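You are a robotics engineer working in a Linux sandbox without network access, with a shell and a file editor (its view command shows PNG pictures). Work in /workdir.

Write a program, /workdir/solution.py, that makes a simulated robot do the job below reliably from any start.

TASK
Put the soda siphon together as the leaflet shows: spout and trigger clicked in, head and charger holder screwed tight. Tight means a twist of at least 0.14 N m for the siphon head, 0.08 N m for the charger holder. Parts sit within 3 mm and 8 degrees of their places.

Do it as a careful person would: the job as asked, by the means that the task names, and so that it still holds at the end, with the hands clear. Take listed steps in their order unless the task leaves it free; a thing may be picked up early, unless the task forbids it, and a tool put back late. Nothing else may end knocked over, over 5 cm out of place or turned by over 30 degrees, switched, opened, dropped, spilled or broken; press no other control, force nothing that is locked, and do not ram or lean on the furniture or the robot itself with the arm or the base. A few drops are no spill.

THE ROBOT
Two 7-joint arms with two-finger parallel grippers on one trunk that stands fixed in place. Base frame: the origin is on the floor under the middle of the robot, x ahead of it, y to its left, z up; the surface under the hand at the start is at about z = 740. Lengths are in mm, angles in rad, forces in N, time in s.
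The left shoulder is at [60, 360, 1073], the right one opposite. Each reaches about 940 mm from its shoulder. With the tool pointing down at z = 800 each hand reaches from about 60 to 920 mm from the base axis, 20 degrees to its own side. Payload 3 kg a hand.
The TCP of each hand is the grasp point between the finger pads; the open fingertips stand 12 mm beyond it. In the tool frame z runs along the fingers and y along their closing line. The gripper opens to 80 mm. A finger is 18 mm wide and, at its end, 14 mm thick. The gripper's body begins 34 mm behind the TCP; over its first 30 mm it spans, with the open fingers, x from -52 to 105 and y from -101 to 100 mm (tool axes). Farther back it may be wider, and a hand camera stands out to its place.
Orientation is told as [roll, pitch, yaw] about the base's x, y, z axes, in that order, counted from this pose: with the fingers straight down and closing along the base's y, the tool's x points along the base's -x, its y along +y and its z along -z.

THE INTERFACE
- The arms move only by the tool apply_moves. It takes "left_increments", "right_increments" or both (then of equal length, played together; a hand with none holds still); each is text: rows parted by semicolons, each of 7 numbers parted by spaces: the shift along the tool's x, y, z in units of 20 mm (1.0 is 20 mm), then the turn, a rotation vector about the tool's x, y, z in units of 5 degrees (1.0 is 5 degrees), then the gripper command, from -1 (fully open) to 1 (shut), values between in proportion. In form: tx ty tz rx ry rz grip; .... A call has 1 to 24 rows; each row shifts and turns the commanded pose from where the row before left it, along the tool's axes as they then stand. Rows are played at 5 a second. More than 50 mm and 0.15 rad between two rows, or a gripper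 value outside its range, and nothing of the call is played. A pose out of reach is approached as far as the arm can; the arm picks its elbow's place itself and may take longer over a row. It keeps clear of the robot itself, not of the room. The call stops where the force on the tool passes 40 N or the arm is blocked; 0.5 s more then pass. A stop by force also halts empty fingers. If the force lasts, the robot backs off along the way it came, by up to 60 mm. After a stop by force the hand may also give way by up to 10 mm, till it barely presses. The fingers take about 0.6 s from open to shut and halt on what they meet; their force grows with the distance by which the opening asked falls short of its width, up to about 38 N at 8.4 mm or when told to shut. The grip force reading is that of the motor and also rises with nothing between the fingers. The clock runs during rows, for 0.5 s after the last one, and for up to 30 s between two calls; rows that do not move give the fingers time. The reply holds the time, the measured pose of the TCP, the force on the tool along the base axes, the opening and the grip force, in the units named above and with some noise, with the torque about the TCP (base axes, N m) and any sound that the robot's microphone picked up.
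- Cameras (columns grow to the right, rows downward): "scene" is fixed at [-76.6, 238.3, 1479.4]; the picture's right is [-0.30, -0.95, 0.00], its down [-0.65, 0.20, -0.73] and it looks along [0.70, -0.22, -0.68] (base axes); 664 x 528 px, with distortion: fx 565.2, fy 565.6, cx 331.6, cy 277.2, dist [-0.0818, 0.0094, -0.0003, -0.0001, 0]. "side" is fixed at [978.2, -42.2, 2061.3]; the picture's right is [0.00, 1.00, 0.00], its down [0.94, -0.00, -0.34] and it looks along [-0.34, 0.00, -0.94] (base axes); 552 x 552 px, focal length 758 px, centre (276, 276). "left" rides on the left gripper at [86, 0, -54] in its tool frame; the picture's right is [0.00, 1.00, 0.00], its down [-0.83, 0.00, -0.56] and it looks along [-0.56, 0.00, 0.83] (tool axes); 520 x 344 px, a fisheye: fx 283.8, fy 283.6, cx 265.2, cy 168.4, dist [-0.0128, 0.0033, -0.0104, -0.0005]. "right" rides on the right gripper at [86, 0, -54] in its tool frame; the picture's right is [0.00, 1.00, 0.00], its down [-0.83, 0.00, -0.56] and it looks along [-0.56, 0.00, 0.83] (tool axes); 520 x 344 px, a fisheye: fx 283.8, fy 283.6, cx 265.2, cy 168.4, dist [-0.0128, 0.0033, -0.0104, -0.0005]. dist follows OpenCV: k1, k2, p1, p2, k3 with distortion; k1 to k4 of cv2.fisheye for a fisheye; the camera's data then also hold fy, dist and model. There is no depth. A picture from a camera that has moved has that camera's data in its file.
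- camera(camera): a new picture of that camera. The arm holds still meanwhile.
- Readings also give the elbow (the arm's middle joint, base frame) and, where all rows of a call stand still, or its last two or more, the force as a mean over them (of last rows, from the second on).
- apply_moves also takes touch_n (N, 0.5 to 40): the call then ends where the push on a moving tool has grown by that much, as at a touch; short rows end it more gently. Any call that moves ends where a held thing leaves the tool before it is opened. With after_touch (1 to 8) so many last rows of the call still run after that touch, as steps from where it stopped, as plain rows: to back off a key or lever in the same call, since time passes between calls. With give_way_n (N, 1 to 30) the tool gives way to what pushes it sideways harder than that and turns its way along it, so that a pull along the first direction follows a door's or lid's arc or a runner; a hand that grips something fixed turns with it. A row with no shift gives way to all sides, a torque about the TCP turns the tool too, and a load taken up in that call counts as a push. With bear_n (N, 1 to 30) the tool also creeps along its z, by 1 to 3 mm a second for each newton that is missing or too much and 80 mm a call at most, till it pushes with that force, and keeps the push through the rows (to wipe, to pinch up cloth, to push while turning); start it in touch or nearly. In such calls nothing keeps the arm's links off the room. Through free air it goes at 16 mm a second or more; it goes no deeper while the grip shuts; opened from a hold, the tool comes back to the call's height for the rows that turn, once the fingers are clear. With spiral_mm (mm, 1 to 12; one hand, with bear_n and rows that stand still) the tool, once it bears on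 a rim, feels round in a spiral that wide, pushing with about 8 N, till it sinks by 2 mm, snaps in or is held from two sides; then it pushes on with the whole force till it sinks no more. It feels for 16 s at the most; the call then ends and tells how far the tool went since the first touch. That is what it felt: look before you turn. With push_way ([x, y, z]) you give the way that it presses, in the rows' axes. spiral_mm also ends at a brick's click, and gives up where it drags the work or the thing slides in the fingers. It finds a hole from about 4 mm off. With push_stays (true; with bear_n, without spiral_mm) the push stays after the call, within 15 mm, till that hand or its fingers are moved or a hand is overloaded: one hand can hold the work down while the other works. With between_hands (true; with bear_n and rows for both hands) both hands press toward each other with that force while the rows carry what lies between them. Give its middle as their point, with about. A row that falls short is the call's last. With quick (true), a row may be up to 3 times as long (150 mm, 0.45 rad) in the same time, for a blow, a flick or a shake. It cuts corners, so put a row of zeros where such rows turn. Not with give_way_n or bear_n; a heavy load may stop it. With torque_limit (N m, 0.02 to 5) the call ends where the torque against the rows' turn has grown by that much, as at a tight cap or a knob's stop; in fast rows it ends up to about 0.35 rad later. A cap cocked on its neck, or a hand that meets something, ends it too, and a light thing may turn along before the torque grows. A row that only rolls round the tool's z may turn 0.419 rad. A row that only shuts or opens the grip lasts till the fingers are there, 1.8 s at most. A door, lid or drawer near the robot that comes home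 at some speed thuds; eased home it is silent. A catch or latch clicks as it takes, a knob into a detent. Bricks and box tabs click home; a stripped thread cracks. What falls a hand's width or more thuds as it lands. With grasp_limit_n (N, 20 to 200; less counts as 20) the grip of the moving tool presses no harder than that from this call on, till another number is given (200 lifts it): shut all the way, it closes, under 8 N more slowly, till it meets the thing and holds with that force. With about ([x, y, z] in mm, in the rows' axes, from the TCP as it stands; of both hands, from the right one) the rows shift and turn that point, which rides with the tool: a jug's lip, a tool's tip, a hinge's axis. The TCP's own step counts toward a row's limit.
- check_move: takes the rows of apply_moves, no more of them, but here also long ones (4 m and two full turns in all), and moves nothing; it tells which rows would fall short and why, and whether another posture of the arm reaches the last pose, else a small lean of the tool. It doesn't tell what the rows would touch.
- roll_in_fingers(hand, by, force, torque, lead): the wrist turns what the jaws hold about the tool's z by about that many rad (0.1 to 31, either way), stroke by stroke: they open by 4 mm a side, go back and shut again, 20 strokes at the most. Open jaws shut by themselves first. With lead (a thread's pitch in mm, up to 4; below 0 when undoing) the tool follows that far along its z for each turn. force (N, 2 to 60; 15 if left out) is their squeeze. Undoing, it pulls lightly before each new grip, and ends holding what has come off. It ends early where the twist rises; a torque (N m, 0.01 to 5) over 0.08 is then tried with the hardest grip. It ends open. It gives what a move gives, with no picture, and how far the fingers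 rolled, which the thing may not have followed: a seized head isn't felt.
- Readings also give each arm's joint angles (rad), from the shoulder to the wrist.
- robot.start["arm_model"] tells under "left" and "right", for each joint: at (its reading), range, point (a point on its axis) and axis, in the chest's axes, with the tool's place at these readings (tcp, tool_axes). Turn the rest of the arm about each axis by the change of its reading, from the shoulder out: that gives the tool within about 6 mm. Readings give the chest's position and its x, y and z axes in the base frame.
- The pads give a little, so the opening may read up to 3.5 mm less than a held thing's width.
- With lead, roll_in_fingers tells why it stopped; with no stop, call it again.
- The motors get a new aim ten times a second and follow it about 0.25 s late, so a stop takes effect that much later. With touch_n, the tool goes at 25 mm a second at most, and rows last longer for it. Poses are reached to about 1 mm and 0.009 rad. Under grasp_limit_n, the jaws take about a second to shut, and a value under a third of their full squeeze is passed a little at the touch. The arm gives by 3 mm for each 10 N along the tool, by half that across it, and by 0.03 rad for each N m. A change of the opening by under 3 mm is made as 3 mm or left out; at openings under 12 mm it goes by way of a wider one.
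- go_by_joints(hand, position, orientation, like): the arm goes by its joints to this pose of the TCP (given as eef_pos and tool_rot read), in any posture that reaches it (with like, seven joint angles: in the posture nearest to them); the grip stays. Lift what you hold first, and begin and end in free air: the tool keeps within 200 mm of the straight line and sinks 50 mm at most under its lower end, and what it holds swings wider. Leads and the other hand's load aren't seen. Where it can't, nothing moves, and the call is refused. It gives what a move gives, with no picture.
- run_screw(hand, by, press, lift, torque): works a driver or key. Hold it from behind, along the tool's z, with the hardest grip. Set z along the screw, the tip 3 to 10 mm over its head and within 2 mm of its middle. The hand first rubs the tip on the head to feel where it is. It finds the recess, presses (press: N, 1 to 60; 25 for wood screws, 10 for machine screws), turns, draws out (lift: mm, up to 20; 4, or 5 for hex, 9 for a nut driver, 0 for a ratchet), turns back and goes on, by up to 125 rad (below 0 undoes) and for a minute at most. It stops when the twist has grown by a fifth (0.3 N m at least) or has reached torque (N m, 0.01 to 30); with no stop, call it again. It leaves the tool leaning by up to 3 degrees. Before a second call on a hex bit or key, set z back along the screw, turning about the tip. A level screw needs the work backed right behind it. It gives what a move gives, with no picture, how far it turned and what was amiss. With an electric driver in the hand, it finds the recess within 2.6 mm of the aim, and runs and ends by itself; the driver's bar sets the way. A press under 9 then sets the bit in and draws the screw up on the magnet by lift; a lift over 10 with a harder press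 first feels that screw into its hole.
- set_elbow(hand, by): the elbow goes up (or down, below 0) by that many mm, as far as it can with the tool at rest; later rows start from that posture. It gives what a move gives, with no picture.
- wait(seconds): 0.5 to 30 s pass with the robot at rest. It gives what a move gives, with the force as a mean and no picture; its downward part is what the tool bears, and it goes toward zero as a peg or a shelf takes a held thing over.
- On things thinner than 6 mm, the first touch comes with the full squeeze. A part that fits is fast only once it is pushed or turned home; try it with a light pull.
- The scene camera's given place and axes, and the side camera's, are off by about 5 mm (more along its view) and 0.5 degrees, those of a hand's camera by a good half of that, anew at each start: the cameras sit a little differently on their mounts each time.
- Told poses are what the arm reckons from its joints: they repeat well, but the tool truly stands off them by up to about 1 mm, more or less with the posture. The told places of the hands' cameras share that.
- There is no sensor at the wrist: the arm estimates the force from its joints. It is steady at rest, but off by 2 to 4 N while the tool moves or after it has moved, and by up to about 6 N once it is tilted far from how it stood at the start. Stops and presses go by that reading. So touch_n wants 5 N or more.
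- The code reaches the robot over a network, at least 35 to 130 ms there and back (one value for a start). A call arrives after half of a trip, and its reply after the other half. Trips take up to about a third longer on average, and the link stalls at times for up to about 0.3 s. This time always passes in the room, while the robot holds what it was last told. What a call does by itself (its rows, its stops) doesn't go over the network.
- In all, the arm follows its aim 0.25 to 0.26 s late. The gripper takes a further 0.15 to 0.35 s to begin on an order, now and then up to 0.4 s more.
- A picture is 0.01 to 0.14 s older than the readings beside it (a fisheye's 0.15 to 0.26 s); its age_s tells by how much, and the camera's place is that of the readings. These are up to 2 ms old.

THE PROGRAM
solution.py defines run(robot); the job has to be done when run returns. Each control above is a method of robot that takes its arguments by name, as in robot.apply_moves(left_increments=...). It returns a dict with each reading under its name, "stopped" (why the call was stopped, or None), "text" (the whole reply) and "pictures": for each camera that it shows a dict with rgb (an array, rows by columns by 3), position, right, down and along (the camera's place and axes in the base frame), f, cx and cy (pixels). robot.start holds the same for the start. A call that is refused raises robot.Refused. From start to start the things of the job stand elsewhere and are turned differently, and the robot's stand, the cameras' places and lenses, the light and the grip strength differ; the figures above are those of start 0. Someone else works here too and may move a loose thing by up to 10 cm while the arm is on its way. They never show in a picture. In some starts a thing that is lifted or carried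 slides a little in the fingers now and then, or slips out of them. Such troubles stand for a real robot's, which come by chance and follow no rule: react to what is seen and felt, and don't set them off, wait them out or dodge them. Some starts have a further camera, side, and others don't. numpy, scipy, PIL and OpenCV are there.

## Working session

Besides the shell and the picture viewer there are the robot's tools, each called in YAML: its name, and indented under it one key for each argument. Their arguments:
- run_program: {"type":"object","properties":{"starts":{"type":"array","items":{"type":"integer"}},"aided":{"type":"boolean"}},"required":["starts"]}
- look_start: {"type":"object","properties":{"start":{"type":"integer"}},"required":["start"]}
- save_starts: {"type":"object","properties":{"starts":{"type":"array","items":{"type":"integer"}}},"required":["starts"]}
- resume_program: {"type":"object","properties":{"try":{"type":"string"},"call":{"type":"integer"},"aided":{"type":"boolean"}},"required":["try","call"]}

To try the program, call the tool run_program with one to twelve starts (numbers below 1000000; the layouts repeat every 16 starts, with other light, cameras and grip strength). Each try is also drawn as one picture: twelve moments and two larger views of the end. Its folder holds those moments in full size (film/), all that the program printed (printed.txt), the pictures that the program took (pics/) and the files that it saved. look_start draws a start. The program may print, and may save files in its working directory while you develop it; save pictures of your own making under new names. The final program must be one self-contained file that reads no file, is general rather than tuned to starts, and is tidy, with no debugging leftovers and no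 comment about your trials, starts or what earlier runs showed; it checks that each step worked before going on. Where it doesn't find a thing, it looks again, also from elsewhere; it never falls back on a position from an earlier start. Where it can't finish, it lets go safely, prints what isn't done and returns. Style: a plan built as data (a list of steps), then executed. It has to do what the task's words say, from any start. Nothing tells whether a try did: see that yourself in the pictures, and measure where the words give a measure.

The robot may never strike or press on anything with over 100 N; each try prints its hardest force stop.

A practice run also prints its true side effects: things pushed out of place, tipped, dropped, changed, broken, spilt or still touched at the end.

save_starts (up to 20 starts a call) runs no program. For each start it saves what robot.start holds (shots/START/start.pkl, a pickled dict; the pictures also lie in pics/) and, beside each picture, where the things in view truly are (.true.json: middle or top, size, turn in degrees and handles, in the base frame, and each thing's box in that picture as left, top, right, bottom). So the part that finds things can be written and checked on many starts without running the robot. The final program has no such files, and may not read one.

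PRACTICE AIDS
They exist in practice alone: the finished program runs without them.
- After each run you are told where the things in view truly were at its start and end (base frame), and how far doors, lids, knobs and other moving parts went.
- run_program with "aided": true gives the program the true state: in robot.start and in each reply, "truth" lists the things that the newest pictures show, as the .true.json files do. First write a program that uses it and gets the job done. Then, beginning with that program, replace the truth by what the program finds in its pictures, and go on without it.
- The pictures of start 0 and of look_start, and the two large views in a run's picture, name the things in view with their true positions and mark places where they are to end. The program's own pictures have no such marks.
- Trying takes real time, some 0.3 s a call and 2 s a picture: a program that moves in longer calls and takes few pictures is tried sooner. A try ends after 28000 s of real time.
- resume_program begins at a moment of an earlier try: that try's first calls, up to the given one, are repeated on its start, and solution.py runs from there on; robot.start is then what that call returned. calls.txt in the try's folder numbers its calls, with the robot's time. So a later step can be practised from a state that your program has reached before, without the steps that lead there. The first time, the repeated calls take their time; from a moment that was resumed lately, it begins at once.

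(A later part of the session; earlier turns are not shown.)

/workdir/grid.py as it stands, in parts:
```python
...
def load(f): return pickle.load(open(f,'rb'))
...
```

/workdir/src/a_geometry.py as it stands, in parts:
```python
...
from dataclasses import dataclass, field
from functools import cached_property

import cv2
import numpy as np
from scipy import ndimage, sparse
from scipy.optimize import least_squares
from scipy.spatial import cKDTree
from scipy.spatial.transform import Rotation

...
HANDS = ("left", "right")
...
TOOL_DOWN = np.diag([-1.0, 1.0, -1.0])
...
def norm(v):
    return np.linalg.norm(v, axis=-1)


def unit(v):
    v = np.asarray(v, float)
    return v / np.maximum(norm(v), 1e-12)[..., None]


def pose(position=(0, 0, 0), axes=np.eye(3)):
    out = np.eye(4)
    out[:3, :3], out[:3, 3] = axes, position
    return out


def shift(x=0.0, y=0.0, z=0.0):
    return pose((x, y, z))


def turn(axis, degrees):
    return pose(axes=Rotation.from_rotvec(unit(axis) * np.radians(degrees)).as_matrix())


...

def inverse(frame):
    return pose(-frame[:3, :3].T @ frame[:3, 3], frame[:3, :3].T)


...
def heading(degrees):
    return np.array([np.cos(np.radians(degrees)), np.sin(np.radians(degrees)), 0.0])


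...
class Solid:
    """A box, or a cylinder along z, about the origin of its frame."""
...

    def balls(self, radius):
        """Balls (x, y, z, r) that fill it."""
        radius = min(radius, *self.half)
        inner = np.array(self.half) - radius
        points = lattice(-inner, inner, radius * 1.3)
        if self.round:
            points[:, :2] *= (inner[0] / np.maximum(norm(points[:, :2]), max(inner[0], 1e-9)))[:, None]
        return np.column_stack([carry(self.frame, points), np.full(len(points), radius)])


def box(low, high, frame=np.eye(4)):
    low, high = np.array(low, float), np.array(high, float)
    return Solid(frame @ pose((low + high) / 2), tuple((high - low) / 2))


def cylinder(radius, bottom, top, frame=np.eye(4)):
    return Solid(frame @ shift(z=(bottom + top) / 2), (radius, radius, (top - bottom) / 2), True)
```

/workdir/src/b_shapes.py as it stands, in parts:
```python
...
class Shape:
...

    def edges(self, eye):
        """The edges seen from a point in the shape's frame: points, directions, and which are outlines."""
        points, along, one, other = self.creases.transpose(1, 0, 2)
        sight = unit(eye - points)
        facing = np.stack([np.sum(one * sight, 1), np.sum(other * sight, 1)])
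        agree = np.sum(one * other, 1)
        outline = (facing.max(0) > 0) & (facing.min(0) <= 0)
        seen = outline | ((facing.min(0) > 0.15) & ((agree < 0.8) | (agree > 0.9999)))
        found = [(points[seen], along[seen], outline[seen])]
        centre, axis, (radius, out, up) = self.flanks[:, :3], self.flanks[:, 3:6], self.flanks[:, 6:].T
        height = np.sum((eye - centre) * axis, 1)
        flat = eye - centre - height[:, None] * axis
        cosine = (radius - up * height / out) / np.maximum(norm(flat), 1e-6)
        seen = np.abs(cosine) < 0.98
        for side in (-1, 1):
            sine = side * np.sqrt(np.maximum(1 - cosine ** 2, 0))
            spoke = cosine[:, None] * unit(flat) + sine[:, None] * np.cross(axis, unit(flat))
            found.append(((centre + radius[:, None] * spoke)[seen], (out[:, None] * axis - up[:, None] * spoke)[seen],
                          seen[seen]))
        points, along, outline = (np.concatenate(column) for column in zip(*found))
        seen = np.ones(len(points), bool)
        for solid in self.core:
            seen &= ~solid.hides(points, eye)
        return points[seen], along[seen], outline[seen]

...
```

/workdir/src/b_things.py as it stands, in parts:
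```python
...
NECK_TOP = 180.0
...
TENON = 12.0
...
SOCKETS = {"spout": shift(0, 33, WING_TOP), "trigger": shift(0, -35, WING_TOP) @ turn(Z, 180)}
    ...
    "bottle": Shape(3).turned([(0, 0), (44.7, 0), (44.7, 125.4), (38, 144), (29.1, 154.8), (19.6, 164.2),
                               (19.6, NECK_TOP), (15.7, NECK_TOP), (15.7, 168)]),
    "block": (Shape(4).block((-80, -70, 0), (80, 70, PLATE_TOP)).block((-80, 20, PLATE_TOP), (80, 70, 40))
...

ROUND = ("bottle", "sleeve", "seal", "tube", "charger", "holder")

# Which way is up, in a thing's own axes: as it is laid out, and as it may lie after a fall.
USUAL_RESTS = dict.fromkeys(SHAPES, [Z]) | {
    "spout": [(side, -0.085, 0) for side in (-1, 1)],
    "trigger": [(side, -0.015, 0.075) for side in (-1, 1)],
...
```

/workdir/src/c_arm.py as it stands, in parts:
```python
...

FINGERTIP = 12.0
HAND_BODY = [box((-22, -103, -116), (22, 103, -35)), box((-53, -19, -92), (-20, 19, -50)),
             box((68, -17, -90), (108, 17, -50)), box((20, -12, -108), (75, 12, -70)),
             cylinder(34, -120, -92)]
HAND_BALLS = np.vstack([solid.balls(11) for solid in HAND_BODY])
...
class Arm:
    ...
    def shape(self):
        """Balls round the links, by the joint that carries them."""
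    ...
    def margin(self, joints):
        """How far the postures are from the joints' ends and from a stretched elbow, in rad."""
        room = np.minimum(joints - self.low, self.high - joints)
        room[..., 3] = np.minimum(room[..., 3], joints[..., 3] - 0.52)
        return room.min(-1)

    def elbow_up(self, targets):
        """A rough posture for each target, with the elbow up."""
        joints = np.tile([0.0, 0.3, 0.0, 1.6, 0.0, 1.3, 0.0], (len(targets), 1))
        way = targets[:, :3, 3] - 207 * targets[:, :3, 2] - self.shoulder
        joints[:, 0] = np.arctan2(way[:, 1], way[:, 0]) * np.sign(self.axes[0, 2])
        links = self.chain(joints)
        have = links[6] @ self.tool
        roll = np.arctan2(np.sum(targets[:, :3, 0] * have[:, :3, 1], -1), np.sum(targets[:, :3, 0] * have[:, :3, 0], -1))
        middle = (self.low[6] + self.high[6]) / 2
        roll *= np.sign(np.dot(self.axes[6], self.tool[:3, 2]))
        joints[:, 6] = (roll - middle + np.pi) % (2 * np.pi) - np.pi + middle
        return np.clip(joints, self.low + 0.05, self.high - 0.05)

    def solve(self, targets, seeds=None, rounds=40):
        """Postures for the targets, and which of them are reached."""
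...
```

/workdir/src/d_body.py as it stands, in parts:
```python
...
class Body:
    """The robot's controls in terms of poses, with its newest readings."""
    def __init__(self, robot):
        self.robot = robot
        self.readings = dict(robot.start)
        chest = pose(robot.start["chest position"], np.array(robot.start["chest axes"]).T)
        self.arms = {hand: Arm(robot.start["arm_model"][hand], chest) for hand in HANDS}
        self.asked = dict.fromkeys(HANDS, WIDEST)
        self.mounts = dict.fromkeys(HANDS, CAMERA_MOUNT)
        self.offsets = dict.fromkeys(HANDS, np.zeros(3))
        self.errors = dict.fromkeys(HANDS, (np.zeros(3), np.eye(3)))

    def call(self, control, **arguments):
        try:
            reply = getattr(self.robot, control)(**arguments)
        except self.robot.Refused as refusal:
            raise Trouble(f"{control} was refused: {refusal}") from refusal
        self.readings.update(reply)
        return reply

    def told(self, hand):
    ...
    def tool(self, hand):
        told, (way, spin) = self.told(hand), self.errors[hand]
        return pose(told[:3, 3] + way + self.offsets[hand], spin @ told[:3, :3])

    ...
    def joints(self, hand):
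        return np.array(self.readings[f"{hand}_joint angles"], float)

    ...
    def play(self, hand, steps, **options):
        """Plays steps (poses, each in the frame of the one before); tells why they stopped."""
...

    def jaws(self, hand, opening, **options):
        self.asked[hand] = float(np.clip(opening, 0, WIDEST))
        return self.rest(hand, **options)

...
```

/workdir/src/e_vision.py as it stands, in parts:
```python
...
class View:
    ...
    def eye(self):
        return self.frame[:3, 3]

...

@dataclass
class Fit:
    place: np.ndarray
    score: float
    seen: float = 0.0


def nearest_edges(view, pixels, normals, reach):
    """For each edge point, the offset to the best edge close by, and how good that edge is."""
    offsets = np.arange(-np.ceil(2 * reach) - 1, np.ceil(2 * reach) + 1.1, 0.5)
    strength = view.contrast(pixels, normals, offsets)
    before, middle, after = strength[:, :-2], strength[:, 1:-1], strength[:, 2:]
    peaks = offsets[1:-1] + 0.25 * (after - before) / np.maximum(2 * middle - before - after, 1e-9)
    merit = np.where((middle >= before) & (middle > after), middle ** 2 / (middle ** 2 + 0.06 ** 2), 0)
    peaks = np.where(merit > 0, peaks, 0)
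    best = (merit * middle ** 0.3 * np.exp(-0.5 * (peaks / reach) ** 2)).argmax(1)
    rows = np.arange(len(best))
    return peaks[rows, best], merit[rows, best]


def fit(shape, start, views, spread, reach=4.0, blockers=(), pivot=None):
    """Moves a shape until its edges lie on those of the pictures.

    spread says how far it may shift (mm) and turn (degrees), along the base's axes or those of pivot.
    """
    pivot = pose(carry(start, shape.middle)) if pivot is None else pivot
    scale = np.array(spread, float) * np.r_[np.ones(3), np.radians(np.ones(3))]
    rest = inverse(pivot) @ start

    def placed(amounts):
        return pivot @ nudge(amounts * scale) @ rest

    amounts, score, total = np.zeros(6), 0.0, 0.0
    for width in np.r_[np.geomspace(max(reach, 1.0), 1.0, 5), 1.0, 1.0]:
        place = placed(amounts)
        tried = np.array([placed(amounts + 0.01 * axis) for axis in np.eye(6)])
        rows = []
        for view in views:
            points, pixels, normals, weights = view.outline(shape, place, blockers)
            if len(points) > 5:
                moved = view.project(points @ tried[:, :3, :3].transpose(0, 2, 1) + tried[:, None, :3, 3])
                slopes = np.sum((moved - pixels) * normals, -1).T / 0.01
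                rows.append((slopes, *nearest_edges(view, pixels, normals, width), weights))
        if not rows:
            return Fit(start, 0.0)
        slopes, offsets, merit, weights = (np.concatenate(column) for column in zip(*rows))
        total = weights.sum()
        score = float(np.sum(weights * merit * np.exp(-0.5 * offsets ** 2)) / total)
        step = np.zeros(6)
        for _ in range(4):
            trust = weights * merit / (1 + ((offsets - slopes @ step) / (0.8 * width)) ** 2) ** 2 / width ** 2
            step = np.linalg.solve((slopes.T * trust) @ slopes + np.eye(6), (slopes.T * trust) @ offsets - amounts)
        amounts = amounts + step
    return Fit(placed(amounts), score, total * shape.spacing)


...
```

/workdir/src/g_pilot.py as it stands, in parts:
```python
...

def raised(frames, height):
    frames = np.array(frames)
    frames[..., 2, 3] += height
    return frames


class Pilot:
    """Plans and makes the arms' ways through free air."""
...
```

```bash
cd /workdir && python3 --version && cp -r src src_v1 && python3 - <<'E'
import re
def sub(f,a,b,n=1):
    s=open(f).read(); assert a in s,(f,a); open(f,'w').write(s.replace(a,b,n))
sub('src/a_geometry.py','''from functools import cached_property
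''','''from functools import cache, cached_property
''')
sub('src/a_geometry.py','''from scipy import ndimage, sparse
from scipy.optimize import least_squares
from scipy.spatial import cKDTree
''','''from scipy import ndimage
from scipy.spatial import ConvexHull
''')
sub('src/a_geometry.py','''def inverse(frame):''','''def raised(frames, height):
    frames = np.array(frames)
    frames[..., 2, 3] += height
    return frames


def inverse(frame):''')
sub('src/a_geometry.py','''    def balls(self, radius):''','''    def grown(self, margin):
        return Solid(self.frame, tuple(np.add(self.half, margin)), self.round)

    def balls(self, radius):''')
sub('src/b_shapes.py','''    def edges(self, eye):''','''    def hollowed(self, radius, depth):
        """Lets its top piece be looked into."""
        piece = self.core.pop()
        outer, top = piece.half[0], piece.frame[2, 3] + piece.half[2]
        self.core.append(cylinder(outer, top - 2 * piece.half[2], top - depth))
        self.core += [box((radius, -0.32 * outer, top - depth - 1), (outer - 1, 0.32 * outer, top), turn(Z, angle))
                      for angle in range(0, 360, 36)]
        return self

    def edges(self, eye):''')
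sub('src/b_things.py','''(19.6, NECK_TOP), (15.7, NECK_TOP), (15.7, 168)]),''','''(19.6, NECK_TOP), (15.7, NECK_TOP), (15.7, 171)]).hollowed(15.7, 9),''')
sub('src/b_things.py','''ROUND = ("bottle", "sleeve", "seal", "tube", "charger", "holder")
''','''ROUND = ("bottle", "sleeve", "seal", "tube", "charger", "holder")

# Turns that leave a thing looking much the same.
TWINS = {"head": [turn(Z, 180)], "holder": [shift(z=75) @ turn(Y, 180) @ turn(Z, 180)]}
''')
open('src/b_things.py','a').write('''

@dataclass
class Joint:
    """How a part sits on the thing that takes it. Heights count from where it ends."""
    host: str
    home: np.ndarray
    mouths: tuple  # heights at which its lower end may catch on a rim
    loose: float  # the greatest height at which it may be let go
    rest: float = 0.0  # the height at which it stops until it is pushed or turned home
    press: float = 0.0  # a fingertip's push, in N, that helps it home
    pitch: float = 0.0


JOINTS = {
    "sleeve": Joint("bottle", shift(z=111), (69, 60), 25, press=6),
    "seal": Joint("bottle", shift(z=174), (6,), 4, press=10),
    "tube": Joint("bottle", shift(z=14.5), (168.5,), 25, press=6),
    "head": Joint("bottle", shift(z=165), (32, 15), 7, rest=6, pitch=2),
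    "spout": Joint("head", SOCKETS["spout"], (TENON,), 3, rest=2.2, press=24),
    "trigger": Joint("head", SOCKETS["trigger"], (TENON,), 3, rest=2.2, press=24),
    "charger": Joint("head", shift(z=46), (10,), 2),
    "holder": Joint("head", shift(z=44), (67, 12), 6, rest=4.5, pitch=1.5),
}


@dataclass
class Pinch:
    """A place at which a part can be taken."""
    point: tuple
    line: np.ndarray  # the closing line; on a round part it may be turned about the axis
    width: float
    pads: list  # where the point may lie on the pads, as the tool's x and z
    lean: float = -1.0  # how far the hand may lean for putting the part in with this pinch


CORNERS = [(-4, 8), (4, 8)]
TIPS = [(-6, 10), (6, 10)]
PINCHES = {
    "sleeve": [Pinch((0, 0, 61.5), Y, 30, [(0, 7)], 60),
               Pinch((0, 0, 40), Y, 19.8, [(0, 7)] + CORNERS), Pinch((0, 0, 10), Y, 19.8, [(0, 4)])],
    "seal": [Pinch((0, 0, 6.5), Y, 29.8, [(0, 9.5), (-4, 9.5), (4, 9.5)], 0)],
    "tube": [Pinch((0, 0, 175), Y, 17.8, [(0, 6)] + CORNERS, 60)],
    "head": [Pinch((0, 0, 28), X, 49.8, [(0, 2), (0, 7)], 45),
             Pinch((0, 35, 32), X, 16.4, [(0, 7)]), Pinch((0, -37, 32), X, 13.4, [(0, 7)]),
             Pinch((0, 21, 21), Z, 42, [(0, 7)]), Pinch((0, -21, 21), Z, 42, [(0, 7)])],
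    "spout": [Pinch((0, 0, 9), X, 13.4, [(0, 6), (0, 9)], 45),
              Pinch((0, 0, -6), Y, 7.6, [(-4, 7), (4, 7)] + CORNERS + TIPS), Pinch((0, 0, -6), X, 7.6, [(0, 7)]),
              Pinch((0, -1, 2.4), Z, 28.4, [(0, 7)] + CORNERS + TIPS)],
    "trigger": [Pinch((0, -4, 9), X, 13.6, [(0, 6), (0, 9)], 45),
                Pinch((0, 0, -6), Y, 11.6, [(-4, 7), (4, 7)] + CORNERS + TIPS), Pinch((0, 0, -6), X, 4.8, [(0, 7)]),
                Pinch((0, -2, 2.4), Z, 28.9, [(0, 7)] + CORNERS + TIPS)],
    "charger": [Pinch((0, 0, 48), Y, 17.8, [(0, 4), (0, 8)] + CORNERS, 60)],
    "holder": [Pinch((0, 0, 58), Y, 29.6, [(0, 4), (0, 8)], 60), Pinch((0, 0, 14), Y, 29.6, [(0, 4)])],
}
GENTLE = {"sleeve": 20, "seal": 20, "tube": 20}
''')
sub('src/c_arm.py','''    def elbow_up(self, targets):''','''    def stretch(self, tools):
        """About how far the wrist is from the shoulder at each pose of the tool."""
        way = tools[:, :3, 3] - WRIST_BACK * tools[:, :3, 2] - self.shoulder
        along = np.sum(way * tools[:, :3, 2], 1)
        return np.hypot(along, norm(way - along[:, None] * tools[:, :3, 2]) - WRIST_ASIDE)

    def within_reach(self, tools):
        """The poses, drawn level toward the shoulder as far as need be."""
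        tools = np.array(tools)
        for _ in range(4):
            back = unit((self.shoulder - tools[:, :3, 3]) * [1, 1, 0])
            tools[:, :3, 3] += back * np.maximum(self.stretch(tools) - EASY_STRETCH, 0)[:, None]
        return tools

    def roll_room(self, joints):
        """How many degrees the tool can roll back and on."""
        rooms = np.degrees([joints[6] - self.low[6], self.high[6] - joints[6]]) - 12
        return rooms if np.dot(self.axes[6], self.tool[:3, 2]) > 0 else rooms[::-1]

    def elbow_up(self, targets):''')
sub('src/c_arm.py','targets[:, :3, 3] - 207 * targets','targets[:, :3, 3] - WRIST_BACK * targets')
sub('src/c_arm.py','''FINGERTIP = 12.0
''','''FINGERTIP = 12.0
WRIST_BACK, WRIST_ASIDE = 207.0, 88.0
EASY_STRETCH, FULL_STRETCH = 700.0, 730.0
''')
sub('src/d_body.py','''    def jaws(self''','''    def roll(self, hand, degrees, step=22.5, **options):
        count = int(max(1, np.ceil(abs(degrees) / step)))
        return self.play(hand, [turn(Z, degrees / count)] * count, **options)

    def jaws(self''')
sub('src/d_body.py','''        self.readings.update(reply)
''','''        self.readings.update(reply)
        self.sounds += [line for line in reply["text"].splitlines() if line.startswith("heard")]
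''')
sub('src/d_body.py','''        self.asked = dict''','''        self.sounds = []
        self.asked = dict''')
sub('src/e_vision.py','''    score: float
    seen: float = 0.0
''','''    score: float


def best_of(fits):
    return max(fits, key=lambda found: found.score, default=Fit(np.eye(4), 0.0))
''')
sub('src/e_vision.py','''    amounts, score, total = np.zeros(6), 0.0, 0.0''','''    amounts, score = np.zeros(6), 0.0''')
sub('src/e_vision.py','''        total = weights.sum()
        score = float(np.sum(weights * merit * np.exp(-0.5 * offsets ** 2)) / total)''','''        score = float(np.sum(weights * merit * np.exp(-0.5 * offsets ** 2)) / weights.sum())''')
sub('src/e_vision.py','score, total * shape.spacing)','score)')
E
cat > tmp1.py <<'E'
import sys; sys.ONLY='abcde'
from dev import *
st=pickle.load(open('shots/0/start.pkl','rb'))
class R: start=st
b=Body(R)
for h in HANDS:
    a=b.arms[h]; rng=np.random.default_rng(0)
    T=np.array([pose(a.shoulder+heading(rng.uniform(-60,60))*rng.uniform(650,900)+Z*rng.uniform(-330,200))@turn(Z,rng.uniform(0,360))@pose(axes=TOOL_DOWN)@turn(heading(rng.uniform(0,360)),rng.uniform(0,45)) for _ in range(1500)])
    J,ok=a.solve(T); s=a.stretch(T); m=a.margin(J)
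    for lo in range(660,760,10):
        k=(s>lo)&(s<=lo+10); print(h,lo,k.sum(),ok[k].mean().round(2),(ok&(m>0.03))[k].mean().round(2),np.median(J[k&ok,3]).round(2) if (k&ok).any() else '')
    print(a.low,a.high)
E
python3 tmp1.py
```

```text
Python 3.13.15
left 660 49 0.98 0.98 1.24
left 670 52 0.94 0.94 1.16
left 680 54 0.94 0.94 1.08
left 690 58 0.93 0.93 0.97
left 700 58 0.97 0.97 0.86
left 710 56 0.88 0.8 0.67
left 720 62 0.0 0.0 
left 730 70 0.0 0.0 
left 740 46 0.0 0.0 
left 750 49 0.0 0.0 
[-2.86 -1.73 -2.86  0.1  -2.86 -0.58 -3.65] [2.86 1.73 2.86 3.04 2.86 3.12 2.08]
right 660 49 0.9 0.9 1.24
right 670 52 0.94 0.94 1.16
right 680 54 1.0 1.0 1.08
right 690 58 0.95 0.95 0.98
right 700 58 0.93 0.93 0.86
right 710 56 0.89 0.84 0.67
right 720 62 0.0 0.0 
right 730 70 0.0 0.0 
right 740 46 0.0 0.0 
right 750 49 0.0 0.0 
[-2.86 -1.73 -2.86  0.1  -2.86 -0.58 -3.65] [2.86 1.73 2.86 3.04 2.86 3.12 2.08]
```

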